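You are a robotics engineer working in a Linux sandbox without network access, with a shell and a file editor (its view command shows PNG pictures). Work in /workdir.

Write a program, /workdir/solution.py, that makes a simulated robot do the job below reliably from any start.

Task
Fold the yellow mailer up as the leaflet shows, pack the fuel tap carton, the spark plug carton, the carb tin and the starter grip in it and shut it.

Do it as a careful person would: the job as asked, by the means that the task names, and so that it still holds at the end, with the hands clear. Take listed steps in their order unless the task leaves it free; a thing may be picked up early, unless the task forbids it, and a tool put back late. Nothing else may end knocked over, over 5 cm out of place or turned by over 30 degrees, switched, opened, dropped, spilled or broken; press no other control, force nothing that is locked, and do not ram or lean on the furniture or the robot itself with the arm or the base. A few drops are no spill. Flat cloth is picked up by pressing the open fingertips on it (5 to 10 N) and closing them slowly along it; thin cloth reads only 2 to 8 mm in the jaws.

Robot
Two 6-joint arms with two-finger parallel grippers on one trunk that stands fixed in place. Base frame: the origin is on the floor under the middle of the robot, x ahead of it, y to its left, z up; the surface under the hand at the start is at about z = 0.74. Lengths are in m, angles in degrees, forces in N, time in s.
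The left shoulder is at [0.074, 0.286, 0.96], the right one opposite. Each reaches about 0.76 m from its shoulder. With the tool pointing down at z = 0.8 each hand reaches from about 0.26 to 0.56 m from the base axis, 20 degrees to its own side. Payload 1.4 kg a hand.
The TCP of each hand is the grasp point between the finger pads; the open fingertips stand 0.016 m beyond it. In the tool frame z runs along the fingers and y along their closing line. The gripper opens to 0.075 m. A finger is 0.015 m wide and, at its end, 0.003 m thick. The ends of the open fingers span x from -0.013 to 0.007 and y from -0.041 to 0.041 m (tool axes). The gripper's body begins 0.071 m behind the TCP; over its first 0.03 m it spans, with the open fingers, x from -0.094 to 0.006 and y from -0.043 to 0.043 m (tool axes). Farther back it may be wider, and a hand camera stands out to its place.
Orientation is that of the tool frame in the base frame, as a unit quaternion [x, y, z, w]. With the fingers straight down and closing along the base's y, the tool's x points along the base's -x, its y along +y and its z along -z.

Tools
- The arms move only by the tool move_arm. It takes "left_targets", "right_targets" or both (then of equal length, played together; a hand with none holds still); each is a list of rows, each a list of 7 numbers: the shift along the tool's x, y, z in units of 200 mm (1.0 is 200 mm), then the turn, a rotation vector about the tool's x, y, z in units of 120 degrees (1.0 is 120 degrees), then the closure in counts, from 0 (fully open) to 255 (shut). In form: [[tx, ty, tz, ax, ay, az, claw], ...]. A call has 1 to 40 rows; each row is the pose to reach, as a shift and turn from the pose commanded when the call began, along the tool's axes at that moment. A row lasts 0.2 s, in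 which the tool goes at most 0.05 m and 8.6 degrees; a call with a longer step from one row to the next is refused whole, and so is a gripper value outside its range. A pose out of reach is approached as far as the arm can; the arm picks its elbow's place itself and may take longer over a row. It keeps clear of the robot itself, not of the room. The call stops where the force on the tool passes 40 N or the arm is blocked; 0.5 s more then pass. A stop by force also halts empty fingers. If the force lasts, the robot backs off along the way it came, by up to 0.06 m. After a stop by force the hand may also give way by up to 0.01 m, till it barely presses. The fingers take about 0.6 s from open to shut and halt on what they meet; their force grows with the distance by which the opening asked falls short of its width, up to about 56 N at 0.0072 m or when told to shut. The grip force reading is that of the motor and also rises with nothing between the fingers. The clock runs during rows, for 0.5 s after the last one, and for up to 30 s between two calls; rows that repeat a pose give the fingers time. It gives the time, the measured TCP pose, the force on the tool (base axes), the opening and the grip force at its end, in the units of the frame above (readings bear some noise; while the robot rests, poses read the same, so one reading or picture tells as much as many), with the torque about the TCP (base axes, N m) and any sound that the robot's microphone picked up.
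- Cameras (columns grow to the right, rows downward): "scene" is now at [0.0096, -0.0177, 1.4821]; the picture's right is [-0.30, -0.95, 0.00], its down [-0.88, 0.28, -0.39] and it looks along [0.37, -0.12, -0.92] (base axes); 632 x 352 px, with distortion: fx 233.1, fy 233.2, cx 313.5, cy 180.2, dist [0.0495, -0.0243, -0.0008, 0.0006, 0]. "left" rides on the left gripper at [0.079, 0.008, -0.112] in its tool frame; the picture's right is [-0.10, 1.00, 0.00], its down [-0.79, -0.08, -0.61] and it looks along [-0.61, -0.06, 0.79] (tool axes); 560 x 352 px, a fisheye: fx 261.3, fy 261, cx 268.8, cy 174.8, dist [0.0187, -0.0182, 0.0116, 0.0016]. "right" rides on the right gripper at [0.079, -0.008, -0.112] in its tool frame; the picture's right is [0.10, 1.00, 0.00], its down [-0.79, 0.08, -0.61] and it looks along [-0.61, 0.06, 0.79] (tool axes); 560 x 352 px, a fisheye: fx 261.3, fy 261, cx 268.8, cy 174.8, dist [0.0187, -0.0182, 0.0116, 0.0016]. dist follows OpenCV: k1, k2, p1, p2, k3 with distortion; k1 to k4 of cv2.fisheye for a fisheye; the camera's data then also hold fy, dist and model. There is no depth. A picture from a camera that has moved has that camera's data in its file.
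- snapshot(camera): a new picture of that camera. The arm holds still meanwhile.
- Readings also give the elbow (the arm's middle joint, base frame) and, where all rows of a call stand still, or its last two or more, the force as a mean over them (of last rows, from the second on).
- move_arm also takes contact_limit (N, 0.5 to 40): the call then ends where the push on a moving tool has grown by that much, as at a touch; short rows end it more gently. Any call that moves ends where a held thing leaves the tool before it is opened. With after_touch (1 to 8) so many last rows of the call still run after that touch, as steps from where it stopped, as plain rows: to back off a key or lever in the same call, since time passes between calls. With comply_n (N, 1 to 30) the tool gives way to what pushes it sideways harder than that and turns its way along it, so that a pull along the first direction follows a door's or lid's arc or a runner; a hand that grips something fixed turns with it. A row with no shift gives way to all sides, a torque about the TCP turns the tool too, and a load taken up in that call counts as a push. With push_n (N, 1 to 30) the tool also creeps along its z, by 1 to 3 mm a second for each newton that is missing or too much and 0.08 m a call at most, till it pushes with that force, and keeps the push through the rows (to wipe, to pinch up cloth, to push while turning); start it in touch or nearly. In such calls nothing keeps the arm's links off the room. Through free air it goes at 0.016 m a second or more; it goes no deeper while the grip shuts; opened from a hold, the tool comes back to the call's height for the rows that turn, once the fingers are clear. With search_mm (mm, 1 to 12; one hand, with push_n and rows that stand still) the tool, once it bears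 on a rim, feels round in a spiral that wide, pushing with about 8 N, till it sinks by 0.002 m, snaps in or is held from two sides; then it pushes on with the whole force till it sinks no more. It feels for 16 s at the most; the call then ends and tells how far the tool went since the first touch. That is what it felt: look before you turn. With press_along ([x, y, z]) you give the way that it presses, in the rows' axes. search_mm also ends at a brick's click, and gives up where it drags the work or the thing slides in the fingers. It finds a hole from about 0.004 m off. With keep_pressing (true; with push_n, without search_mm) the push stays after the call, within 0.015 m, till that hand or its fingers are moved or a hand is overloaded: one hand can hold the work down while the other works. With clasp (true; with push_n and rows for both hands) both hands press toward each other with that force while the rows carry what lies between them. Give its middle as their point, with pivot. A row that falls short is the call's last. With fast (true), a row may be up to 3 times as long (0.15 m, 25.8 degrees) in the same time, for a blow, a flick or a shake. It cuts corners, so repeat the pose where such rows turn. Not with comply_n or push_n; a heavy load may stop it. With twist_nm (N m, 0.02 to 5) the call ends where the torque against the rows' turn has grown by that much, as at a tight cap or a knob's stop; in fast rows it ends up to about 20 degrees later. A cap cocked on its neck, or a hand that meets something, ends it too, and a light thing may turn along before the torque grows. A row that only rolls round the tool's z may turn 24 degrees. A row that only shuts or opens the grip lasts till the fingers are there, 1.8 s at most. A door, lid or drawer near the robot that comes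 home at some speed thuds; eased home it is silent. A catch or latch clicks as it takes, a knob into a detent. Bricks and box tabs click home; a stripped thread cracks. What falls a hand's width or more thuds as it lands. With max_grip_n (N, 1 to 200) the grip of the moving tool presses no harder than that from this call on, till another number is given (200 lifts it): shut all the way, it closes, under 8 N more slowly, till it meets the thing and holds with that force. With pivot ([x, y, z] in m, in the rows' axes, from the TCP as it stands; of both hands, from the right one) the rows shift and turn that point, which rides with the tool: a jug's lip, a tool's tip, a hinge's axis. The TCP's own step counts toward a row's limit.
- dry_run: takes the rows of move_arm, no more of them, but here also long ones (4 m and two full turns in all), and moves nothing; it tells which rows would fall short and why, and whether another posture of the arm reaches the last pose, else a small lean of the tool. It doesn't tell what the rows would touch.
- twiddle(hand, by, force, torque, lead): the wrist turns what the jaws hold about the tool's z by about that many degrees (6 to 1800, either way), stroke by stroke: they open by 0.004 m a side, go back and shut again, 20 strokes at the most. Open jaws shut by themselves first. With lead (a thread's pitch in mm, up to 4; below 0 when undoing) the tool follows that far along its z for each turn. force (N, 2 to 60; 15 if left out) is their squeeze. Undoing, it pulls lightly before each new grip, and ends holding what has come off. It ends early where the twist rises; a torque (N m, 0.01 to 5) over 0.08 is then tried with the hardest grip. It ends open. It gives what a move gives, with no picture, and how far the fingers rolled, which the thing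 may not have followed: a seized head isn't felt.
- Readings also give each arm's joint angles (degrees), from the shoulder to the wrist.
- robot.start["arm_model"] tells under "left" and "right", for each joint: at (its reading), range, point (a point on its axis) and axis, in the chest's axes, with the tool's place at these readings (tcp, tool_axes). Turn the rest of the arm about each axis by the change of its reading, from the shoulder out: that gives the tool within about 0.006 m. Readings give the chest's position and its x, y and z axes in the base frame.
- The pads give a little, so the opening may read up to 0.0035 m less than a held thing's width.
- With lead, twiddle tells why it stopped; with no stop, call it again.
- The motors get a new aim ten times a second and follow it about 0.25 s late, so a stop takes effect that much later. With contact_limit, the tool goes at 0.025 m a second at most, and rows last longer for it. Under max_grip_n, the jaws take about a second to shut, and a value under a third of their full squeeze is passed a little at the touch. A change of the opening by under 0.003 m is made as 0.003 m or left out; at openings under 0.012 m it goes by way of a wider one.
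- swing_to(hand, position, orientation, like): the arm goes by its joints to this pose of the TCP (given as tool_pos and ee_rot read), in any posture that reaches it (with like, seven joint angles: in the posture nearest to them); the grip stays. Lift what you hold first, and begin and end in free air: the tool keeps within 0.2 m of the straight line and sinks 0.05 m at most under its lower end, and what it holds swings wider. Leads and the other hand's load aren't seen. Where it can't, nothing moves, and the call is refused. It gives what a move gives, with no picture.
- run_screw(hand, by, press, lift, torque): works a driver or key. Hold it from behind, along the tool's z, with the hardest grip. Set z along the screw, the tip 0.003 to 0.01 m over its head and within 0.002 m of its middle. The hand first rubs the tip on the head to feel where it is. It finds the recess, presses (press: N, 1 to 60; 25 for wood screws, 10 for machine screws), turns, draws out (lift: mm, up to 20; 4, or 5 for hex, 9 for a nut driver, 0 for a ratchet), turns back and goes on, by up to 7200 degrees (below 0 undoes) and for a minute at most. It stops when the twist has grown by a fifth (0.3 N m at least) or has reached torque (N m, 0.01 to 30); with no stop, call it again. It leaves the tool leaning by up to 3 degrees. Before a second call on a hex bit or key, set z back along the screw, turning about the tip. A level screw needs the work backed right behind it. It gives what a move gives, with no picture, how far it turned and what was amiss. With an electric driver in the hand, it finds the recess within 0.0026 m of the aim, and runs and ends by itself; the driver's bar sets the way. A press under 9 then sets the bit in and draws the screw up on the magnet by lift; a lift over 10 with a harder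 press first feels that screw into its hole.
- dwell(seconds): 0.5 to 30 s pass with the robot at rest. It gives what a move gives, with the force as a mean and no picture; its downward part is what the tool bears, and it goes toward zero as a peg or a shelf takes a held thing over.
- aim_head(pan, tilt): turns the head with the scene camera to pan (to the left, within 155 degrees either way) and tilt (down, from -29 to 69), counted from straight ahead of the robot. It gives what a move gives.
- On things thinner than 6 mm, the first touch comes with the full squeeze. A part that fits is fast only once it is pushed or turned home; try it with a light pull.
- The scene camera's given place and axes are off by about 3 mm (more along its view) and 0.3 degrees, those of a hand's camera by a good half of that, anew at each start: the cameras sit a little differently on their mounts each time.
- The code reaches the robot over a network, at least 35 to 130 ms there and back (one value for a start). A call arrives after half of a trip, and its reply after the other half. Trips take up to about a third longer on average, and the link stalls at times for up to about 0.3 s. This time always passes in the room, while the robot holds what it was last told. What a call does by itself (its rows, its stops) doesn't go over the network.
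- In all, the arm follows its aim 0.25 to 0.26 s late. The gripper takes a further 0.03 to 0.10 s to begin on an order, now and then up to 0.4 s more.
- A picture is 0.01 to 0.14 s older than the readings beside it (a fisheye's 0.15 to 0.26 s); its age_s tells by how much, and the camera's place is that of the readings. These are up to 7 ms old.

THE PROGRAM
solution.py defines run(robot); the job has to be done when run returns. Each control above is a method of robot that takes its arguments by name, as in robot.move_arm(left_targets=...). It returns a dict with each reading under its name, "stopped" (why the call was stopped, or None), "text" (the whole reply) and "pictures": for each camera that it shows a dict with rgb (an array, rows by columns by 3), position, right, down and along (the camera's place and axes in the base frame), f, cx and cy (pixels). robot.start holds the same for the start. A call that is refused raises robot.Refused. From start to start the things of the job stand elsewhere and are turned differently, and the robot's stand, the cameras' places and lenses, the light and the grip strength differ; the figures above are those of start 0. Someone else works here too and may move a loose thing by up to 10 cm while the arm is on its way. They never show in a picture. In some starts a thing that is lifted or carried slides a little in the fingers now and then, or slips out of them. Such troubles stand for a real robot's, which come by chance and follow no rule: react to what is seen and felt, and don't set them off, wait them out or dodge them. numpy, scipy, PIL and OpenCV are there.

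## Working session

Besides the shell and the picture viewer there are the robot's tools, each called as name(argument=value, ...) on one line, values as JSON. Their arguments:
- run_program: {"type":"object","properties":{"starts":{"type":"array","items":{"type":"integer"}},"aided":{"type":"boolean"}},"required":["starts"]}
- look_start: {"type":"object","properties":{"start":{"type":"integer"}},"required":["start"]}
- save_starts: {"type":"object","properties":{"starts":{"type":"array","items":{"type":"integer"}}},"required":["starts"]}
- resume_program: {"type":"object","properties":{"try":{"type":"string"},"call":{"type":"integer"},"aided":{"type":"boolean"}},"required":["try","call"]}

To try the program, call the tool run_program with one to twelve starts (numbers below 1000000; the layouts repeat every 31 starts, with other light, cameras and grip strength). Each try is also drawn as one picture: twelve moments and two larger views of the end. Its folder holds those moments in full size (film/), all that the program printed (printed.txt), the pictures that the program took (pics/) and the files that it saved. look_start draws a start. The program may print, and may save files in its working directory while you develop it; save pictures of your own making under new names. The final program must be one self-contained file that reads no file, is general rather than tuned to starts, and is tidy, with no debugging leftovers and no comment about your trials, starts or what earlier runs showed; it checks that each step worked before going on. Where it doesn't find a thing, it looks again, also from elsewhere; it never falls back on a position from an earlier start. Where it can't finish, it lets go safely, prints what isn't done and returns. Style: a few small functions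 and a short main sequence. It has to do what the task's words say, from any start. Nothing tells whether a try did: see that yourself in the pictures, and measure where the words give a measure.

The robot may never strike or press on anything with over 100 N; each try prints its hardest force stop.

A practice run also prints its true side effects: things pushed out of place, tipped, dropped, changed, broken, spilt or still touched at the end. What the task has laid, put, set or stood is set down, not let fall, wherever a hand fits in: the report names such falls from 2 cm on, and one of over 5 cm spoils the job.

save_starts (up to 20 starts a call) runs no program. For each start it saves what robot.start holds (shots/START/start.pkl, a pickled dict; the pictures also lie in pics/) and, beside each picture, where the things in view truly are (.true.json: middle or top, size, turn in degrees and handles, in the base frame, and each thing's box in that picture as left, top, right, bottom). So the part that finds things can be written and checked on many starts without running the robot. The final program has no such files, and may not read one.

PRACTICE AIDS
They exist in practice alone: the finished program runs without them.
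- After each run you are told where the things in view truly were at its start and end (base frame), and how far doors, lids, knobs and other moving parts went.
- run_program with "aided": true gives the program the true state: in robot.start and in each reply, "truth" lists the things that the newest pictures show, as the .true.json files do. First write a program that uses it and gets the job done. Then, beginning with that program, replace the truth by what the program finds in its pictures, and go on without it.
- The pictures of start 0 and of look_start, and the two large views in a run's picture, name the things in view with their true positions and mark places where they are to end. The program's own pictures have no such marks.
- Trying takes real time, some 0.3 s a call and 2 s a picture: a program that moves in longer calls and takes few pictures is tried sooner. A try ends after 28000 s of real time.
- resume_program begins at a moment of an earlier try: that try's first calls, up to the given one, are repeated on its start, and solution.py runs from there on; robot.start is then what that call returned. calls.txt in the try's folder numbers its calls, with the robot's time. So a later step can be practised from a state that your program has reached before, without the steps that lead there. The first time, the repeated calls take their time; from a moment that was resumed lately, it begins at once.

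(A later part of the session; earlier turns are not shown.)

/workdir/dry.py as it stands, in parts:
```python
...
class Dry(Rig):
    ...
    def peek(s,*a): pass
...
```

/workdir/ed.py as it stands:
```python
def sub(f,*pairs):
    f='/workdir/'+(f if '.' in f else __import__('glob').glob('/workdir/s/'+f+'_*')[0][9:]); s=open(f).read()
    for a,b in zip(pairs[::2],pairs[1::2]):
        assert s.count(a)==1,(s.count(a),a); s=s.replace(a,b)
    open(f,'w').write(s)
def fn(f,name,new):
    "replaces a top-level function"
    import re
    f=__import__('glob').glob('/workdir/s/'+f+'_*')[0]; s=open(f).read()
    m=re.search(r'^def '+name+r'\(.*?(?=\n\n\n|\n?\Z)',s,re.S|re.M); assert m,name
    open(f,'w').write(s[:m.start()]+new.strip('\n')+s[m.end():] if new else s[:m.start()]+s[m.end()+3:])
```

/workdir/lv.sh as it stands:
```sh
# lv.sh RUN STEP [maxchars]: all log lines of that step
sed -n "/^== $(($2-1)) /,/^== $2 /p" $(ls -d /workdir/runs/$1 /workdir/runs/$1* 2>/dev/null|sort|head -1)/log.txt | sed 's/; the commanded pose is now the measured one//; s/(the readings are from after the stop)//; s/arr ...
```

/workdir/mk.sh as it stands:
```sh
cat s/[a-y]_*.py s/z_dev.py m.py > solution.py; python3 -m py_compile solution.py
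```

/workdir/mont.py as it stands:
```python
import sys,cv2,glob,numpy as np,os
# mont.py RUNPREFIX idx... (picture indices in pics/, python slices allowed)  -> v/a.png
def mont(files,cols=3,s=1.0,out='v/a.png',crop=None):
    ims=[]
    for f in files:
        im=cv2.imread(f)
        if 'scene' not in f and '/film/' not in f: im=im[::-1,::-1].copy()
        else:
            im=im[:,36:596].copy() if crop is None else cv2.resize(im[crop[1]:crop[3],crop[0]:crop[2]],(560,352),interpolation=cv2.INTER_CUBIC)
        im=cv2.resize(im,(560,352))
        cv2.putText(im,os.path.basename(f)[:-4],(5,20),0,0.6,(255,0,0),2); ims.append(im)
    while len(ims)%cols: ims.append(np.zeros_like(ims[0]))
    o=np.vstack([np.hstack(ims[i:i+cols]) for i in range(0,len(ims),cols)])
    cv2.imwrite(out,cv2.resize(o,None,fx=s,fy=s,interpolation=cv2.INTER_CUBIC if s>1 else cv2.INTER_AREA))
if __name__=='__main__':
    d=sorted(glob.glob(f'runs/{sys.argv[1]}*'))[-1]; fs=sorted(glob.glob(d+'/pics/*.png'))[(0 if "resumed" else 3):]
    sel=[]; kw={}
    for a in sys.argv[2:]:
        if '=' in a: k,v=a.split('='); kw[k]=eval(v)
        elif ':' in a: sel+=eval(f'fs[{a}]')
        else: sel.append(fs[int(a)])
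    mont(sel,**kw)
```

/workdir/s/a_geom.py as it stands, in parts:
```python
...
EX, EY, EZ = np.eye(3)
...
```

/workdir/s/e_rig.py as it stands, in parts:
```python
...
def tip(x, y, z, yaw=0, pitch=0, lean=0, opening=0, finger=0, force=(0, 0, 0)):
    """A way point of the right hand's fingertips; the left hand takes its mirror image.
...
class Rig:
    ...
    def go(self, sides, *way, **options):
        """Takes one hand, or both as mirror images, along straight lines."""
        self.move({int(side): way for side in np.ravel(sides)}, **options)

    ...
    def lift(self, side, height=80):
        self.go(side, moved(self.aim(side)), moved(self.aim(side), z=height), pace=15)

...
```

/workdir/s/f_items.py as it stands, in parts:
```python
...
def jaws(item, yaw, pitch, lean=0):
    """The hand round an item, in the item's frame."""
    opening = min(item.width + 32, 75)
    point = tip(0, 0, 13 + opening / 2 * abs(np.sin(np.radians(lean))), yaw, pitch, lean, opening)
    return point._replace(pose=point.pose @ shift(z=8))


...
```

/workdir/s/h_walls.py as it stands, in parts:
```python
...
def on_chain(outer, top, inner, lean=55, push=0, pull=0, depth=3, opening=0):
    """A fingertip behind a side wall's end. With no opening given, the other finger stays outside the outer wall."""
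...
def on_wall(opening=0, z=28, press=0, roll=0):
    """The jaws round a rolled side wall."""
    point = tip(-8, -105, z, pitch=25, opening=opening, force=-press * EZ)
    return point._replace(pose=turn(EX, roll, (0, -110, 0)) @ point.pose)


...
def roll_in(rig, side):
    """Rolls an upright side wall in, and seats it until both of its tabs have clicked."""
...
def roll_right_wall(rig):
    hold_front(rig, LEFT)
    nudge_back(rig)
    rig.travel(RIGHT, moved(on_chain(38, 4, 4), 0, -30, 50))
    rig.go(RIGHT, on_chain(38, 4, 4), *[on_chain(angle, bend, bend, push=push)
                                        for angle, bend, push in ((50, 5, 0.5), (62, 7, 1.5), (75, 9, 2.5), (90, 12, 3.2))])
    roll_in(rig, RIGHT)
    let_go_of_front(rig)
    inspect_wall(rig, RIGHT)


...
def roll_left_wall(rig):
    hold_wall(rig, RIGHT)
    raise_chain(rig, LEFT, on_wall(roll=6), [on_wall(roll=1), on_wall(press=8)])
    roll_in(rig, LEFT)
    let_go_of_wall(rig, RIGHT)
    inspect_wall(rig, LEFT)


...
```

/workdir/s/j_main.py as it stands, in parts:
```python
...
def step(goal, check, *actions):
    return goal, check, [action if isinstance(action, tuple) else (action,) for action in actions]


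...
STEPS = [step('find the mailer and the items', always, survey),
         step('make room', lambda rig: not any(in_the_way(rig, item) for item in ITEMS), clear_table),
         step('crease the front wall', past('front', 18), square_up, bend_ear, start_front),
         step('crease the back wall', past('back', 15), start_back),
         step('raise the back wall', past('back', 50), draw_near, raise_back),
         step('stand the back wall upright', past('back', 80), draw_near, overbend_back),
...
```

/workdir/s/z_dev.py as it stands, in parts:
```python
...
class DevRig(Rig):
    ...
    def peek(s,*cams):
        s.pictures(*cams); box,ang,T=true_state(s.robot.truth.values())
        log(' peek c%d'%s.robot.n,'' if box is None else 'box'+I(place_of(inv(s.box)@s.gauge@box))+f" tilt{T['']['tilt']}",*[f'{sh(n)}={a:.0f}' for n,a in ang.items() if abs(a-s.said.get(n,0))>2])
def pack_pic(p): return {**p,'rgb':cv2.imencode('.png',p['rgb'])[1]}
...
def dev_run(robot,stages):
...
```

```bash
cd /workdir; for s in 1 2 3 17 6 0 4 5 14; do echo "# $s: $(grep -c 'CHECK FAILED' runs/071_start$s/log.txt) $(sed -n '1,/^== 10 /p' runs/071_start$s/log.txt | grep -c 'CHECK FAILED\|SAY')"; sed -n '/^== 4 /,/^== 10 /p' runs/071_start$s/log.txt | grep -o 'back=[0-9]*/[0-9]*' | tr '\n' ' '; sed -n '/^== 9 /,/^== 10 /p' runs/071_start$s/log.txt | grep look | tail -1|cut -c1-200; sed -n '/^== 10 /,/^== 11 /p' runs/071_start$s/log.txt | grep -m1 'R \[-8 -84 62'; sed -n '/^== 10 /,/^== 11 /p' runs/071_start$s/log.txt | grep -m1 'R \[-8 -107 18';  done
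```

```text
# 1: 3 0
back=88/88 back=72/71 back=68/66 back=69/68  look18 c338 [442 3 2] err[3 -1 0] mis0.08 front=114/91 back=69/68 LFe=89/101 RFe=93/103 Ro=43 Rt=-2/1 Ri=5/1
  . 346 R [-8 -84 62] e [-8 -7 -12] w 55
  . 348 R [-8 -107 18] e [-7 3 3] w 17
# 2: 3 0
back=87/88 back=71/71 back=67/67 back=69/68  look17 c309 [439 2 2] err[2 0 0] mis0.08 front=108/91 back=69/68 LFe=90/101 RFe=90/103 Ro=46 Rt=-43/1 Ri=43/1
  . 317 R [-8 -84 62] e [-8 -6 -11] w 55
  . 319 R [-8 -107 18] e [-7 4 4] w 16
# 3: 2 0
back=84/85 back=68/66 back=65/65 back=66/66  look17 c307 [440 5 -2] err[2 -1 0] mis0.07 front=110/91 back=66/66 LFe=87/103 LBe=99/93 RFe=93/103 Ro=41 Rt=1/1 Ri=8/1
  . 315 R [-8 -84 62] e [-7 -6 -8] w 55
  . 324 R [-8 -107 18] e [-1 4 1] w 16
# 17: 2 0
back=86/88 back=74/71 back=66/67 back=66/68  look18 c303 [440 11 1] err[1 0 0] mis0.07 front=103/90 back=66/68 LFe=91/101 LBe=98/92 RFe=92/101 Ro=45 Rt=-35 Ri=38/1
  . 311 R [-8 -84 62] e [-9 -7 -11] w 55
  . 316 R [-8 -107 18] e [-4 3 3] w 16
# 6: 0 0
back=87/88 back=72/71 back=67/67 back=67/68  look19 c314 [445 8 1] err[2 1 0] mis0.09 front=114/90 back=67/68 LFe=89/101 LBe=98/93 RFe=90/103 Ro=42 Rt=2 Ri=2/1
  . 322 R [-8 -84 62] e [-10 -8 -11] w 55
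  . 327 R [-8 -107 18] e [-5 2 1] w 12
# 0: 3 0
back=87/88 back=74/72 back=68/68 back=71/70  look18 c302 [441 42 1] err[4 2 -1] mis0.07 front=105/91 back=71/70 lid=-2 LFe=90/101 RFe=91/101 Ro=46 Rt=-38/1 Ri=36/1
  . 310 R [-8 -84 62] e [-9 -5 -9] w 56
  . 315 R [-8 -107 18] e [-5 3 3] w 14
# 4: 3 0
back=85/86 back=65/66 back=67/68 back=68/69  look19 c328 [448 53 1] err[3 0 0] mis0.07 front=109/90 back=68/69 LFe=89/100 LBe=99/92 RFe=93/103 Ro=41 Rt=5 Ri=-0/1
  . 336 R [-8 -84 62] e [-8 -6 -10] w 55
  . 341 R [-8 -107 18] e [-4 -1 4] w 15
# 5: 3 0
back=86/87 back=72/70 back=67/67 back=68/67  look19 c314 [443 9 1] err[2 -2 0] mis0.10 front=112/90 back=68/67 LFe=88/101 LBe=98/93 RFe=90/102 Ro=43 Rt=-12/1 Ri=15/1
  . 322 R [-8 -84 62] e [-8 -7 -10] w 55
  . 327 R [-8 -107 18] e [-6 0 1] w 16
# 14: 3 0
back=85/86 back=68/67 back=65/65 back=66/66  look20 c323 [446 5 1] err[1 0 0] mis0.07 front=101/91 back=66/66 LFe=91/100 RFe=92/101 Ro=44 Rt=-28/1 Ri=30/1
  . 331 R [-8 -84 62] e [-9 -7 -11] w 55
  . 336 R [-8 -107 18] e [-3 0 3] w 15
```

```bash
cd /workdir; grep '^== 10 ' runs/071_start2/log.txt; for s in 0 4 5 6 14; do echo "# $s"; sh lv.sh 071_start$s 13 800; done
cat > m.py <<'E'
FROM='071_start2'
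def roll_chain(rig, side):
    P=lambda: rig.peek('scene','left','right')
    P()
    rig.go(side, on_chain(90, 30, 15, 40, 4.3), on_chain(90, 45, 15, 25, 5, -0.5, opening=70),
           on_chain(90, 60, 15, 20, 5.5, -1, opening=70), on_chain(90, 75, 15, 18, 6, -1, opening=None), pace=5); P()
    for inner, lean in ((22, 16), (34, 12), (47, 8), (62, 4), (77, 0)):
        rig.go(side, on_chain(90, 88, inner, lean, 7, depth=1, opening=None), pace=4); P()
    rig.go(side, tip(-8, -104, 18, 0, 25, -6, 20, force=-3 * EZ), *[tip(-8, -107, 18, 0, 25, -11, 15, force=-3 * EZ)] * 2, pace=3); P()
    rig.go(side, on_wall(30, 18), on_wall(30, 18), on_wall(30, 36)); P()
def seat_wall(rig, side):
    rig.go(side, on_wall(30, 36), on_wall(0, 36), on_wall(0, 36), max_grip_n=10); rig.peek('scene','left','right')
    rig.go(side, on_wall(0, 34, 14), on_wall(0, 26, 14), pace=4); rig.peek('scene','left','right')
    rig.clicks+=2
def run(robot): dev_run(robot,STEPS[:11]+[step('x',always,roll_right_wall)])
def inspect_wall(*a): pass
def let_go_of_front(*a): pass
E
python3 - <<'E'
from ed import *
sub('z',"for n,a in ang.items() if abs(a-s.said.get(n,0))>2])","for n,a in ang.items() if abs(a-s.said.get(n,0))>1.2]); s.said.update(ang)")
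E
sh mk.sh
```

```text
== 10 raise the right wall c310 t666
# 0
347 R [-8 -105 28]e[-1 0 -1] w 9|349 R [-8 -108 28]e[0 1 0] w 9|350 L [-35 -228 3]e[-1 0 -1] w 0|351 L [-8 -214 45]e[-1 0 1] w 0|351 R [-8 -105 28]e[0 -6 -1] w 9| look22 c354 [442 44 1] err[2 0 0] mis0.03 LFe=92/100 LBe=103 Lo=18/17 Lt=5/10 Li=7/9|355 L [-8 -95 114]e[-4 2 -3] w 0|356 L [-8 -84 62]e[-7 -27 -3] w 55|357 L [-8 -99 23]e[-9 -49 3] w 24|358 L [-8 -107 18]e[-9 -37 15] w 18|359 L [-8 -105 36]e[-8 -35 -2] w 30|360 L [-8 -105 36]e[-8 -41 3] w 11|361 L [-8 -105 26]e[-26 -55 -21] w 3|362 L [-8 -105 100]e[-2 -7 -3] w 30|363 L [-8 -105 36]e[1 -13 10] w 11|364 L [-8 -105 26]e[-1 -17 16] w 8|365 L [-8 -105 100]e[0 -1 -3] w 30|366 L [-8 -105 36]e[4 1 4] w 2|367 L [-8 -105 26]e[3 1 11] w 2|368 L [-8 -105 100]e[-2 -1 -4] w 30|369 R [-8 -105 100]e[-1 -3 -4] w 30| look23 c374 [440 41 2] err[1 

# 4
373 R [-8 -105 28]e[-1 0 0] w 9|375 R [-8 -108 28]e[2 0 1] w 9|376 L [-35 -228 3]e[2 -4 -1] w 0|377 L [-8 -214 45]e[-1 1 0] w 0|377 R [-8 -105 28]e[2 -5 -1] w 9| look23 c380 [453 48 -1] err[2 -5 0] mis0.03 LFe=92/98 LBe=98 Lo=17/16 Lt=19/8 Li=-9/7|381 L [-8 -95 114]e[-3 1 -3] w 0|382 L [-8 -84 62]e[-6 -13 7] w 55|383 L [-8 -99 23]e[-7 -46 2] w 24|384 L [-8 -107 18]e[-7 -36 15] w 17|385 L [-8 -105 36]e[-7 -32 -1] w 31|386 L [-8 -105 36]e[-7 -38 4] w 9|387 L [-8 -105 26]e[-26 -52 -23] w 3|388 L [-8 -105 100]e[-2 -6 -3] w 30|389 L [-8 -105 36]e[3 -10 10] w 6|390 L [-8 -105 26]e[1 -10 16] w 6|391 L [-8 -105 100]e[0 -4 -3] w 30|392 L [-8 -105 36]e[0 0 1] w 2|393 L [-8 -105 26]e[-3 0 6] w 2|394 L [-8 -105 100]e[-1 -1 -3] w 30|395 R [-8 -105 100]e[-1 -1 -4] w 30| look24 c400 [448 45 0] err[1 -1 0

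# 5
359 R [-8 -105 28]e[1 0 0] w 9|361 R [-8 -108 28]e[1 0 0] w 9|362 L [-35 -228 3]e[1 -3 -2] w 0|363 L [-8 -214 45]e[-1 0 1] w 0|363 R [-8 -105 28]e[1 -7 -1] w 9| look23 c366 [444 7 -1] err[2 -3 0] mis0.03 LBe=98 Lo=19/17 Lt=-3/9 Li=11/8|367 L [-8 -95 114]e[-3 1 -2] w 0|368 L [-8 -84 62]e[-9 -6 -10] w 56|369 L [-8 -99 23]e[-10 -2 -2] w 24|370 L [-8 -107 18]e[-7 1 3] w 16|371 L [-8 -105 36]e[-3 6 -4] w 30|372 L [-8 -105 36]e[-3 1 -4] w 16|373 L [-8 -105 26]e[-5 0 1] w 16|374 L [-8 -105 100]e[-1 1 -3] w 30|375 L [-8 -105 36]e[3 0 27] w 26|376 L [-8 -105 26]e[-2 -3 29] w 26|377 L [-8 -105 100]e[-2 -2 -4] w 30|378 L [-8 -105 36]e[1 -4 25] w 23|379 L [-8 -105 26]e[-2 -6 28] w 23|380 L [-8 -105 100]e[-1 -1 -4] w 30|381 R [-8 -105 100]e[0 -1 -4] w 30| look24 c386 [444 9 -2] err[1 0 0] mis0.05 front

# 6
359 R [-8 -105 28]e[-1 0 0] w 9|361 R [-8 -108 28]e[1 0 1] w 9|362 L [-35 -228 3]e[1 -2 -2] w 0|363 L [-8 -214 45]e[0 -1 0] w 0|363 R [-8 -105 28]e[1 -6 0] w 9| look23 c366 [445 7 -1] err[1 -2 0] mis0.03 LBe=99 Lo=18/15 Lt=9/10 Li=0/9|367 L [-8 -95 114]e[-3 2 0] w 0|368 L [-8 -84 62]e[-1 0 18] w 55|swing 370 1.2 |swing 371 0.8 |STOP 371 the arm stopped: stopped in row 6 (left hand): the force on the tool passed its limit at 40 N ('[-7 -85 82]', 51.7)| SAY the arm stopped: stopped in row 6 (left hand): the force on the tool passed its limit at 40 N |372 L [-31 -99 159]e[0 -1 -3] w 52|373 R [-31 -104 109]e[-1 -1 -4] w 33| look24 c378 [448 2 1] err[4 -4 1] mis0.08 LBe=100/93 Lo=36/49 Lt=10/17 Li=2/1|380 R [-8 -105 28]e[0 1 -1] w 9|382 R [-8 -108 28]e[2 0 0] w 9|383 L [-35 -228 3]e[-1 0 -1] w 

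# 14
371 R [-8 -105 28]e[0 0 -1] w 9|373 R [-8 -108 28]e[1 0 0] w 9|374 L [-35 -228 3]e[0 -1 -1] w 0|375 L [-8 -214 45]e[-2 1 0] w 0|375 R [-8 -105 28]e[1 -7 -1] w 9| look24 c378 [451 2 -1] err[1 -3 -1] mis0.02 LBe=97 Lo=18/16 Lt=10/8 Li=0/8|379 L [-8 -95 114]e[-2 1 1] w 0|swing 381 0.8 |swing 382 0.8 |STOP 382 the arm stopped: stopped in row 17 (left hand): the force on the tool passed its limit at 40 N ('[-11 -116 62]', 55.2)| SAY the arm stopped: stopped in row 17 (left hand): the force on the tool passed its limit at 40 N |383 L [-34 -124 142]e[-1 -2 -4] w 55|384 R [-30 -102 108]e[-1 -1 -3] w 33| look25 c389 [452 3 -1] err[-1 -2 0] mis0.05 LBe=97/92 Lo=38/46 Lt=20/17 Li=9/1|391 R [-8 -105 28]e[0 0 0] w 9|393 R [-8 -108 28]e[1 -1 0] w 9|394 L [-35 -228 3]e[0 -1 -1] w 0|395 L [-8 -214 45]e[1 
```

resume_program(try="071_start2", call=310, aided=true)

```text
start 2: the program ran to its end; ended at 727 s after 61 calls; force stops 0; side effects: kit mailer front is still touched; kit mailer right side is still touched; kit mailer right inner is still touched; picture: runs/072_start2/film.png
truly, at the start (base frame, m): yellow mailer middle [0.373, -0.084, 0.741], turned -84.0 degrees; fuel tap carton middle [0.281, -0.361, 0.751], turned 70.0 degrees; yellow mailer inside top [0.377, -0.084, 0.743], turned -84.0 degrees; spark plug carton middle [0.504, 0.267, 0.751], turned 80.0 degrees; carb tin middle [0.51, -0.311, 0.749], turned -6.0 degrees; starter grip middle [0.5, 0.134, 0.749], turned -55.0 degrees; yellow mailer left wall top middle [0.354, 0.09, 0.741], turned to 0.0 degrees (shut 90.0, open 0.0); yellow mailer left inner wall middle [0.351, 0.124, 0.741], turned to 0.0 degrees (shut 90.0, open 0.0); yellow mailer right front ear middle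 [0.292, -0.229, 0.741], turned to -0.0 degrees (shut 90.0, open 0.0); yellow mailer left outer wall middle [0.358, 0.055, 0.741], turned to 0.0 degrees (shut 90.0, open 0.0); yellow mailer right outer wall middle [0.389, -0.223, 0.741], turned to 0.0 degrees (shut 90.0, open 0.0); yellow mailer right wall top middle [0.392, -0.258, 0.741], turned to 0.0 degrees (shut 90.0, open 0.0); yellow mailer left front ear middle [0.262, 0.039, 0.741], turned to -0.0 degrees (shut 90.0, open 0.0); yellow mailer right inner wall middle [0.396, -0.292, 0.741], turned to 0.0 degrees (shut 90.0, open 0.0); yellow mailer front wall middle [0.276, -0.095, 0.741], turned to 0.0 degrees (shut 90.0, open 0.0); yellow mailer left back ear middle [0.455, 0.06, 0.741], turned to 0.0 degrees (shut 90.0, open 0.0)
truly, at the end (base frame, m): yellow mailer middle [0.433, 0.005, 0.741], turned -87.0 degrees; fuel tap carton middle [0.331, -0.454, 0.751], turned 1.0 degrees; yellow mailer inside top [0.437, 0.005, 0.743], turned -87.0 degrees; carb tin middle [0.443, -0.454, 0.749], turned -7.0 degrees; yellow mailer right inner wall middle [0.438, -0.097, 0.774], turned to 98.3 degrees (shut 90.0, open 0.0); yellow mailer right wall top middle [0.439, -0.1, 0.805], turned to 82.0 degrees (shut 90.0, open 0.0); yellow mailer right outer wall middle [0.439, -0.103, 0.773], turned to 89.8 degrees (shut 90.0, open 0.0); yellow mailer right front ear middle [0.403, -0.102, 0.771], turned to 89.6 degrees (shut 90.0, open 0.0); yellow mailer left front ear middle [0.392, 0.102, 0.771], turned to 100.5 degrees (shut 90.0, open 0.0); yellow mailer right back ear middle [0.476, -0.098, 0.773], turned to 89.6 degrees (shut 90.0, open 0.0); yellow mailer front wall middle [0.368, 0.001, 0.773], turned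 to 91.1 degrees (shut 90.0, open 0.0); yellow mailer left outer wall middle [0.426, 0.145, 0.742], turned to 0.2 degrees (shut 90.0, open 0.0); yellow mailer left back ear middle [0.466, 0.11, 0.773], turned to 92.5 degrees (shut 90.0, open 0.0); yellow mailer right lid wing middle [0.51, -0.112, 0.871], turned to 1.3 degrees (shut 90.0, open 0.0); yellow mailer left wall top middle [0.425, 0.179, 0.742], turned to -0.2 degrees (shut 90.0, open 0.0); yellow mailer back wall middle [0.501, 0.008, 0.773], turned to 88.0 degrees (shut 90.0, open 0.0)
truly, parts that move: yellow mailer left wall top turns from 90 (shut) to 0 (open) degrees: 0 at the start, -0.2 to 5.2 on the way, -0.2 at the end; yellow mailer left inner wall turns from 90 (shut) to 0 (open) degrees: 0 at the start, 0 to 1.2 on the way, 0.1 at the end; yellow mailer right front ear turns from 90 (shut) to 0 (open) degrees: -0 at the start, -0 to 171.9 on the way, 89.6 at the end; yellow mailer left outer wall turns from 90 (shut) to 0 (open) degrees: 0 at the start, -6.6 to 1.3 on the way, 0.2 at the end; yellow mailer right outer wall turns from 90 (shut) to 0 (open) degrees: 0 at the start, 0 to 90.8 on the way, 89.8 at the end; yellow mailer right wall top turns from 90 (shut) to 0 (open) degrees: 0 at the start, -0.7 to 98 on the way, 82 at the end; yellow mailer left front ear turns from 90 (shut) to 0 (open) degrees: -0 at the start, -0 to 168.5 on the way, 100.5 at the end; yellow mailer right inner wall turns from 90 (shut) to 0 (open) degrees: 0 at the start, 0 to 106.6 on the way, 98.3 at the end
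```

```bash
cd /workdir; cut -c1-200 runs/072*/log.txt | tr -s ' '; python3 mont.py 072 4 7 10 13 16 19 22 25 31 s=0.85
```

```text
resume dt 0.0
 . 312 R [74 -135 122] e [1 -1 -2] w 0
 . 314 R [100 -190 122] e [0 1 1] w 0
 . 316 R [-8 -93 113] e [-5 2 -1] w 0
 peek c320 box[-2 0 0] tilt0 Ri=11 Rt=13 Ro=90 RBe=93 back=88
 . 321 R [-8 -84 62] e [-8 -6 -10] w 55
 peek c325 box[-2 0 0] tilt0 Rt=94 Ro=86
 . 326 R [-8 -85 45] e [-8 -5 -2] w 52
 peek c330 box[-2 0 0] tilt0 Rt=89 Ri=27 Ro=87
 . 331 R [-8 -86 39] e [-7 -3 -7] w 48
 peek c335 box[-2 0 0] tilt0 Ri=43 RFe=96
 . 336 R [-8 -89 32] e [-8 -1 -7] w 42
 peek c340 box[-2 0 0] tilt0 RFe=94 Ro=89 Rt=98
 . 341 R [-8 -94 27] e [-8 -1 -3] w 32
 peek c345 box[-2 0 0] tilt0 RFe=92 Ri=54
 . 346 R [-8 -99 23] e [-7 0 -1] w 24
 peek c350 box[-2 0 0] tilt0 RFe=90 Ri=64 Lw=7
 . 351 R [-8 -107 18] e [-5 4 4] w 16
 TEXT 352 heard: click, click
 peek c355 box[-1 2 1] tilt0 Ro=90 Ri=99 Rt=82 RBe=90
 . 356 R [-8 -105 36] e [-2 0 -4] w 30
 peek c360 box[-1 2 1] tilt0 Ri=98
 . 361 R [-8 -105 36] e [-1 0 -1] w 9
 peek c365 box[-1 2 1] tilt0
 . 366 R [-8 -105 26] e [-3 0 6] w 9
 peek c370 box[-1 2 1] tilt0
== 11 x c371 t727
```

View /workdir/v/a.png

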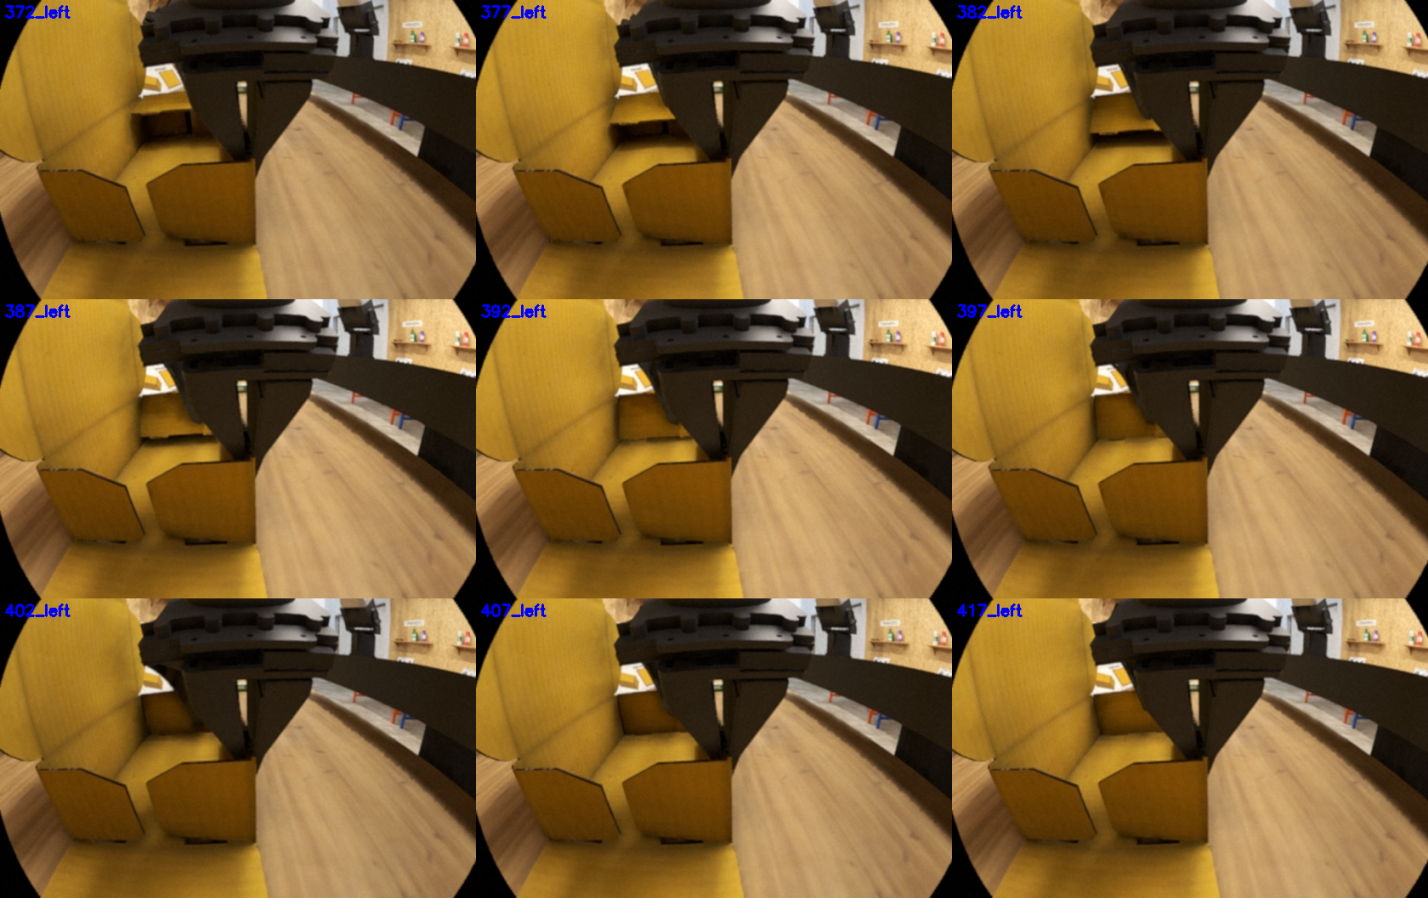

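```bash
cd /workdir
cat > m.py <<'E'
FROM='071_start2'
def roll_chain(rig, side):
    P=lambda: rig.peek('scene','left')
    rig.go(side, on_chain(90, 30, 15, 40, 4.3), on_chain(90, 45, 15, 25, 5, -0.5, opening=70),
           on_chain(90, 60, 15, 20, 5.5, -1, opening=70), on_chain(90, 75, 15, 18, 6, -1, opening=None), pace=5)
    rig.go(side, *[on_chain(90, 88, inner, lean, 7, depth=1, opening=None)
                   for inner, lean in ((22, 16), (34, 12), (47, 8), (62, 4), (77, 0))], pace=4)
    rig.go(side, tip(-8, -104, 22, 0, 25, -4, 18), *[tip(-8, -106, 22, 0, 25, -7, 0)] * 2, pace=3, max_grip_n=45); P()
    rig.go(side, on_wall(0,22), on_wall(0,22), max_grip_n=10); P()
    rig.go(side, on_wall(0,20,14), on_wall(0,14,14), pace=4); P()
    rig.go(side, on_wall(0,16), on_wall(30,16), on_wall(30,100)); P()
    rig.go(side, tip(-8,-103,100,0,0), tip(-8,-103,68,0,0),tip(-8,-103,65,0,0,force=-20*EZ),pace=5); P()
    rig.lift(side); P()
def seat_wall(rig, side): rig.clicks+=2
def run(robot): dev_run(robot,STEPS[:11]+[step('x',always,roll_right_wall)])
def inspect_wall(*a): pass
def let_go_of_front(*a): pass
E
sh mk.sh
```

```text
(no output)
```

resume_program(try="071_start2", call=310, aided=true)

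```text
start 2: the program ran to its end; ended at 728 s after 33 calls; force stops 0; side effects: kit mailer front is still touched; picture: runs/073_start2/film.png
truly, at the start (base frame, m): yellow mailer middle [0.373, -0.084, 0.741], turned -84.0 degrees; fuel tap carton middle [0.281, -0.361, 0.751], turned 70.0 degrees; yellow mailer inside top [0.377, -0.084, 0.743], turned -84.0 degrees; spark plug carton middle [0.504, 0.267, 0.751], turned 80.0 degrees; carb tin middle [0.51, -0.311, 0.749], turned -6.0 degrees; starter grip middle [0.5, 0.134, 0.749], turned -55.0 degrees; yellow mailer left wall top middle [0.354, 0.09, 0.741], turned to 0.0 degrees (shut 90.0, open 0.0); yellow mailer left inner wall middle [0.351, 0.124, 0.741], turned to 0.0 degrees (shut 90.0, open 0.0); yellow mailer right front ear middle [0.292, -0.229, 0.741], turned to -0.0 degrees (shut 90.0, open 0.0); yellow mailer left outer wall middle [0.358, 0.055, 0.741], turned to 0.0 degrees (shut 90.0, open 0.0); yellow mailer right outer wall middle [0.389, -0.223, 0.741], turned to 0.0 degrees (shut 90.0, open 0.0); yellow mailer right wall top middle [0.392, -0.258, 0.741], turned to 0.0 degrees (shut 90.0, open 0.0); yellow mailer left front ear middle [0.262, 0.039, 0.741], turned to -0.0 degrees (shut 90.0, open 0.0); yellow mailer right inner wall middle [0.396, -0.292, 0.741], turned to 0.0 degrees (shut 90.0, open 0.0); yellow mailer front wall middle [0.276, -0.095, 0.741], turned to 0.0 degrees (shut 90.0, open 0.0); yellow mailer left back ear middle [0.455, 0.06, 0.741], turned to 0.0 degrees (shut 90.0, open 0.0)
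truly, at the end (base frame, m): yellow mailer middle [0.433, 0.004, 0.741], turned -88.0 degrees; fuel tap carton middle [0.331, -0.454, 0.751], turned 1.0 degrees; yellow mailer inside top [0.437, 0.004, 0.743], turned -88.0 degrees; carb tin middle [0.443, -0.454, 0.749], turned -7.0 degrees; yellow mailer left front ear middle [0.393, 0.101, 0.771], turned to 100.5 degrees (shut 90.0, open 0.0); yellow mailer front wall middle [0.367, 0.001, 0.773], turned to 91.0 degrees (shut 90.0, open 0.0); yellow mailer right wall top middle [0.438, -0.102, 0.805], turned to 83.0 degrees (shut 90.0, open 0.0); yellow mailer right lid wing middle [0.515, -0.114, 0.871], turned to -0.5 degrees (shut 90.0, open 0.0); yellow mailer left outer wall middle [0.427, 0.143, 0.742], turned to 0.2 degrees (shut 90.0, open 0.0); yellow mailer left back ear middle [0.467, 0.109, 0.773], turned to 92.5 degrees (shut 90.0, open 0.0); yellow mailer right inner wall middle [0.438, -0.098, 0.774], turned to 96.3 degrees (shut 90.0, open 0.0); yellow mailer right outer wall middle [0.438, -0.105, 0.773], turned to 89.6 degrees (shut 90.0, open 0.0); yellow mailer left wall top middle [0.426, 0.178, 0.742], turned to -0.2 degrees (shut 90.0, open 0.0); yellow mailer right back ear middle [0.475, -0.1, 0.773], turned to 89.6 degrees (shut 90.0, open 0.0); yellow mailer lid middle [0.51, 0.007, 0.869], turned to -4.7 degrees (shut 90.0, open 0.0); yellow mailer left inner wall middle [0.425, 0.213, 0.742], turned to 0.1 degrees (shut 90.0, open 0.0)
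truly, parts that move: yellow mailer left wall top turns from 90 (shut) to 0 (open) degrees: 0 at the start, -0.2 to 0 on the way, -0.2 at the end; yellow mailer left inner wall turns from 90 (shut) to 0 (open) degrees: 0 at the start, 0 to 0.1 on the way, 0.1 at the end; yellow mailer right front ear turns from 90 (shut) to 0 (open) degrees: -0 at the start, -0 to 102.8 on the way, 89.6 at the end; yellow mailer left outer wall turns from 90 (shut) to 0 (open) degrees: 0 at the start, 0 to 0.3 on the way, 0.2 at the end; yellow mailer right outer wall turns from 90 (shut) to 0 (open) degrees: 0 at the start, 0 to 90.5 on the way, 89.6 at the end; yellow mailer right wall top turns from 90 (shut) to 0 (open) degrees: 0 at the start, 0 to 96.6 on the way, 83 at the end; yellow mailer left front ear turns from 90 (shut) to 0 (open) degrees: -0 at the start, -0 to 100.6 on the way, 100.5 at the end; yellow mailer right inner wall turns from 90 (shut) to 0 (open) degrees: 0 at the start, 0 to 108.5 on the way, 96.3 at the end
```

```bash
cd /workdir; cut -c1-200 runs/073*/log.txt | tr -s ' '
```

```text
resume dt 0.0
 . 312 R [74 -135 122] e [1 -2 -1] w 0
 . 314 R [100 -190 122] e [0 0 1] w 0
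 . 316 R [-8 -93 113] e [-4 2 -1] w 0
 . 317 R [-8 -84 62] e [-8 -7 -11] w 55
 . 318 R [-8 -99 23] e [-8 1 -1] w 24
 . 319 R [-8 -106 22] e [-5 2 2] w 10
 peek c322 box[0 2 1] tilt0 RFe=90 Ri=108 Ro=90 Rt=72 RBe=90 back=88
 . 323 R [-8 -105 22] e [-3 0 1] w 9
 peek c326 box[0 2 1] tilt0
 TEXT 327 heard: click, click
 . 327 R [-8 -105 14] e [-5 0 0] w 9
 peek c330 box[0 2 1] tilt0 Ri=99 Rt=82
 . 331 R [-8 -105 100] e [-2 1 -4] w 30
 peek c334 box[0 2 1] tilt0
 . 335 R [-8 -103 65] e [5 10 -33] w 0
 peek c338 box[0 1 1] tilt0 Ri=96 Rt=83 back=84
 . 339 R [-8 -103 145] e [-2 1 -3] w 0
 peek c342 box[-1 1 0] tilt0 Rw=-0 back=88 lid=-5
== 11 x c343 t728
```

```bash
cd /workdir
python3 - <<'E'
from ed import *
fn('h','roll_chain','''
def roll_chain(rig, side):
    """Rolls an upright side wall over the ears and down between the jaws."""
    rig.go(side, on_chain(90, 30, 15, 40, 4.3), on_chain(90, 45, 15, 25, 5, -0.5, opening=70),
           on_chain(90, 60, 15, 20, 5.5, -1, opening=70), on_chain(90, 75, 15, 18, 6, -1, opening=None), pace=5)
    rig.go(side, *[on_chain(90, 88, inner, lean, 7, depth=1, opening=None)
                   for inner, lean in ((22, 16), (34, 12), (47, 8), (62, 4), (77, 0))], pace=4)
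''')
fn('h','seat_wall','''
def seat_wall(rig, side):
    """Squeezes a rolled wall flat, then strokes it downwards until both of its tabs have clicked into their slots."""
    before = rig.clicks
    for grip in (10, 14, 20):
        rig.go(side, tip(-8, -104, 22, 0, 25, -4, 18), *[tip(-8, -106, 22, 0, 25, -7, 0)] * 2, pace=3, max_grip_n=45)
        rig.go(side, on_wall(0, 22), on_wall(0, 22), max_grip_n=grip)
        rig.go(side, on_wall(0, 20, 1.4 * grip), on_wall(0, 14, 1.4 * grip), on_wall(0, 16), pace=4)
        if rig.clicks >= before + 2:
            break
        rig.go(side, on_wall(18, 16))
    rig.go(side, on_wall(30, 16), on_wall(30, 100))
''')
fn('h','roll_in','')
sub('h',"    roll_in(rig, RIGHT)\n","    roll_chain(rig, RIGHT)\n    seat_wall(rig, RIGHT)\n","    roll_in(rig, LEFT)\n","    roll_chain(rig, LEFT)\n    seat_wall(rig, LEFT)\n")
E
grep '^== 12 ' runs/071_start0/log.txt; sh lv.sh 071_start0 12
cat > m.py <<'E'
FROM='071_start0'
def roll_chain(rig, side):
    P=lambda: rig.peek('scene','left','right')
    P()
    for p in on_chain(90, 30, 15, 40, 4.3), on_chain(90, 45, 15, 25, 5, -0.5, opening=70), on_chain(90, 60, 15, 20, 5.5, -1, opening=70), on_chain(90, 75, 15, 18, 6, -1, opening=None), on_chain(90, 88, 22, 16, 7, depth=1, opening=None):
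        rig.go(side,p,pace=5); P()
    raise KeyError
def run(robot): dev_run(robot,STEPS[:14])
E
sh mk.sh
```

```text
== 12 lean the lid back c345 t764
334 R [-8 -105 28]e[-1 0 -1] w 9|336 L [115 -40 135]e[-1 0 0] w 0|338 L [49 -40 148]e[-1 -1 -2] w 0|339 R [-8 -105 100]e[-1 0 -4] w 30| look21 c344 [434 51 3] err[0 1 1] mis0.03 lid=-12/-10 LFe=92/101 LBe=102/96|
```

resume_program(try="071_start0", call=345, aided=true)

```text
start 0: the program ran to its end; ended at 808 s after 39 calls; force stops 0; side effects: kit mailer right side is still touched; kit mailer right inner is still touched; kit mailer left roll is still touched; kit mailer left inner is still touched; picture: runs/074_start0/film.png
truly, at the start (base frame, m): yellow mailer middle [0.275, -0.074, 0.741], turned -75.0 degrees; fuel tap carton middle [0.272, -0.419, 0.751], turned -132.0 degrees; yellow mailer inside top [0.279, -0.073, 0.743], turned -75.0 degrees; spark plug carton middle [0.213, 0.213, 0.751], turned -33.0 degrees; carb tin middle [0.365, -0.356, 0.749], turned -113.0 degrees; starter grip middle [0.441, 0.219, 0.749], turned 50.0 degrees; yellow mailer left outer wall middle [0.239, 0.062, 0.741], turned to 0.0 degrees (shut 90.0, open 0.0); yellow mailer right wall top middle [0.319, -0.243, 0.741], turned to 0.0 degrees (shut 90.0, open 0.0); yellow mailer right outer wall middle [0.31, -0.209, 0.741], turned to 0.0 degrees (shut 90.0, open 0.0); yellow mailer right inner wall middle [0.328, -0.276, 0.741], turned to 0.0 degrees (shut 90.0, open 0.0); yellow mailer left wall top middle [0.23, 0.095, 0.741], turned to 0.0 degrees (shut 90.0, open 0.0); yellow mailer left back ear middle [0.334, 0.081, 0.741], turned to 0.0 degrees (shut 90.0, open 0.0); yellow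 mailer left inner wall middle [0.222, 0.129, 0.741], turned to 0.0 degrees (shut 90.0, open 0.0); yellow mailer right front ear middle [0.215, -0.229, 0.741], turned to -0.0 degrees (shut 90.0, open 0.0); yellow mailer right back ear middle [0.403, -0.18, 0.741], turned to 0.0 degrees (shut 90.0, open 0.0); yellow mailer left front ear middle [0.147, 0.032, 0.741], turned to -0.0 degrees (shut 90.0, open 0.0)
truly, at the end (base frame, m): yellow mailer middle [0.439, 0.043, 0.741], turned -89.0 degrees; yellow mailer inside top [0.443, 0.043, 0.743], turned -89.0 degrees; spark plug carton middle [0.447, 0.452, 0.751], turned -50.0 degrees; carb tin middle [0.445, -0.456, 0.749], turned -114.0 degrees; starter grip middle [0.334, 0.452, 0.749], turned 0.0 degrees; yellow mailer left inner wall middle [0.437, 0.125, 0.833], turned to -0.7 degrees (shut 90.0, open 0.0); yellow mailer right inner wall middle [0.44, -0.059, 0.774], turned to 99.9 degrees (shut 90.0, open 0.0); yellow mailer right outer wall middle [0.441, -0.066, 0.773], turned to 90.4 degrees (shut 90.0, open 0.0); yellow mailer right front ear middle [0.404, -0.063, 0.772], turned to 90.0 degrees (shut 90.0, open 0.0); yellow mailer right wall top middle [0.44, -0.062, 0.805], turned to 80.4 degrees (shut 90.0, open 0.0); yellow mailer left wall top middle [0.437, 0.148, 0.807], turned to 40.9 degrees (shut 90.0, open 0.0); yellow mailer left outer wall middle [0.436, 0.15, 0.773], turned to 90.7 degrees (shut 90.0, open 0.0); yellow mailer left front ear middle [0.399, 0.141, 0.772], turned to 100.5 degrees (shut 90.0, open 0.0); yellow mailer left back ear middle [0.475, 0.143, 0.773], turned to 99.4 degrees (shut 90.0, open 0.0); yellow mailer left lid wing middle [0.516, 0.164, 0.87], turned to 7.7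 degrees (shut 90.0, open 0.0); yellow mailer front wall middle [0.372, 0.041, 0.773], turned to 89.6 degrees (shut 90.0, open 0.0)
truly, parts that move: yellow mailer left outer wall turns from 90 (shut) to 0 (open) degrees: 0 at the start, -5.9 to 90.7 on the way, 90.7 at the end; yellow mailer right wall top turns from 90 (shut) to 0 (open) degrees: 0 at the start, -0.7 to 97.6 on the way, 80.4 at the end; yellow mailer right outer wall turns from 90 (shut) to 0 (open) degrees: 0 at the start, 0 to 90.7 on the way, 90.4 at the end; yellow mailer right inner wall turns from 90 (shut) to 0 (open) degrees: 0 at the start, 0 to 110.9 on the way, 99.9 at the end; yellow mailer left wall top turns from 90 (shut) to 0 (open) degrees: 0 at the start, -0.2 to 40.9 on the way, 40.9 at the end; yellow mailer left back ear turns from 90 (shut) to 0 (open) degrees: 0 at the start, -29.4 to 161.8 on the way, 99.4 at the end; yellow mailer left inner wall turns from 90 (shut) to 0 (open) degrees: 0 at the start, -0.7 to 13.4 on the way, -0.7 at the end; yellow mailer right front ear turns from 90 (shut) to 0 (open) degrees: -0 at the start, -0 to 169 on the way, 90 at the end
```

```bash
cd /workdir; cut -c1-200 runs/074*/log.txt | tr -s ' ' | head -22; python3 mont.py 074 10 13 16 11 14 17 s=0.85
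```

```text
resume dt 0.0
 . 347 R [-8 -105 28] e [-1 0 0] w 9
 . 349 R [-8 -108 28] e [0 0 0] w 9
 . 350 L [-35 -228 3] e [0 -1 -1] w 0
 . 351 L [-8 -214 45] e [-1 1 1] w 0
 . 351 R [-8 -105 28] e [0 -6 -1] w 9
 look0 c354 [443 44 1] err[1 -1 0] mis0.02 tuck=-1 LFe=92/100 LBe=103 Lo=19/18 Lt=4/9 Li=7/8
 . 355 L [-8 -95 114] e [-4 2 -2] w 0
 peek c359 box[-2 1 0] tilt0 Li=12 Lt=14 Lo=91 lid=-10
 . 360 L [-8 -77 105] e [-4 2 -4] w 0
 peek c364 box[-2 1 0] tilt0 Li=13 Lt=36 LBe=96
 . 365 L [-8 -99 80] e [-3 13 7] w 70
 peek c369 box[-2 1 0] tilt0 Li=1 Lt=20 Lo=86
 . 370 L [-8 -94 72] e [-4 11 13] w 70
 peek c374 box[-2 1 0] tilt0 Lo=87
 . 375 L [-8 -84 62] e [-3 0 17] w 54
 peek c379 box[-2 1 0] tilt0 Lt=29 Lo=91
 . 380 L [-8 -85 45] e [-4 3 29] w 54
 peek c384 box[-1 1 0] tilt0 Li=-1 Lt=41 LBe=99
TROUBLE CRASH
Traceback (most recent call last):
 File "solution.py", line 1619, in dev_run
```

View /workdir/v/a.png

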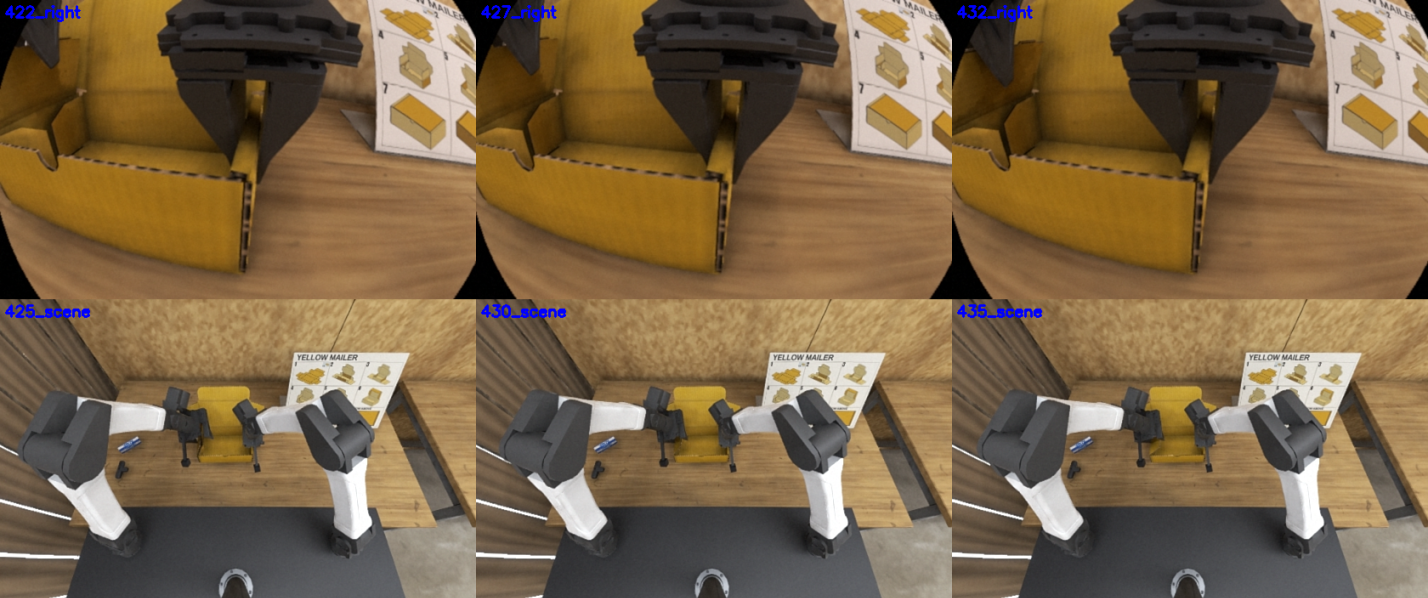

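```bash
cd /workdir; python3 mont.py 074 3 6 9 4 7 cols=3 s=0.85
```

```text
(no output)
```

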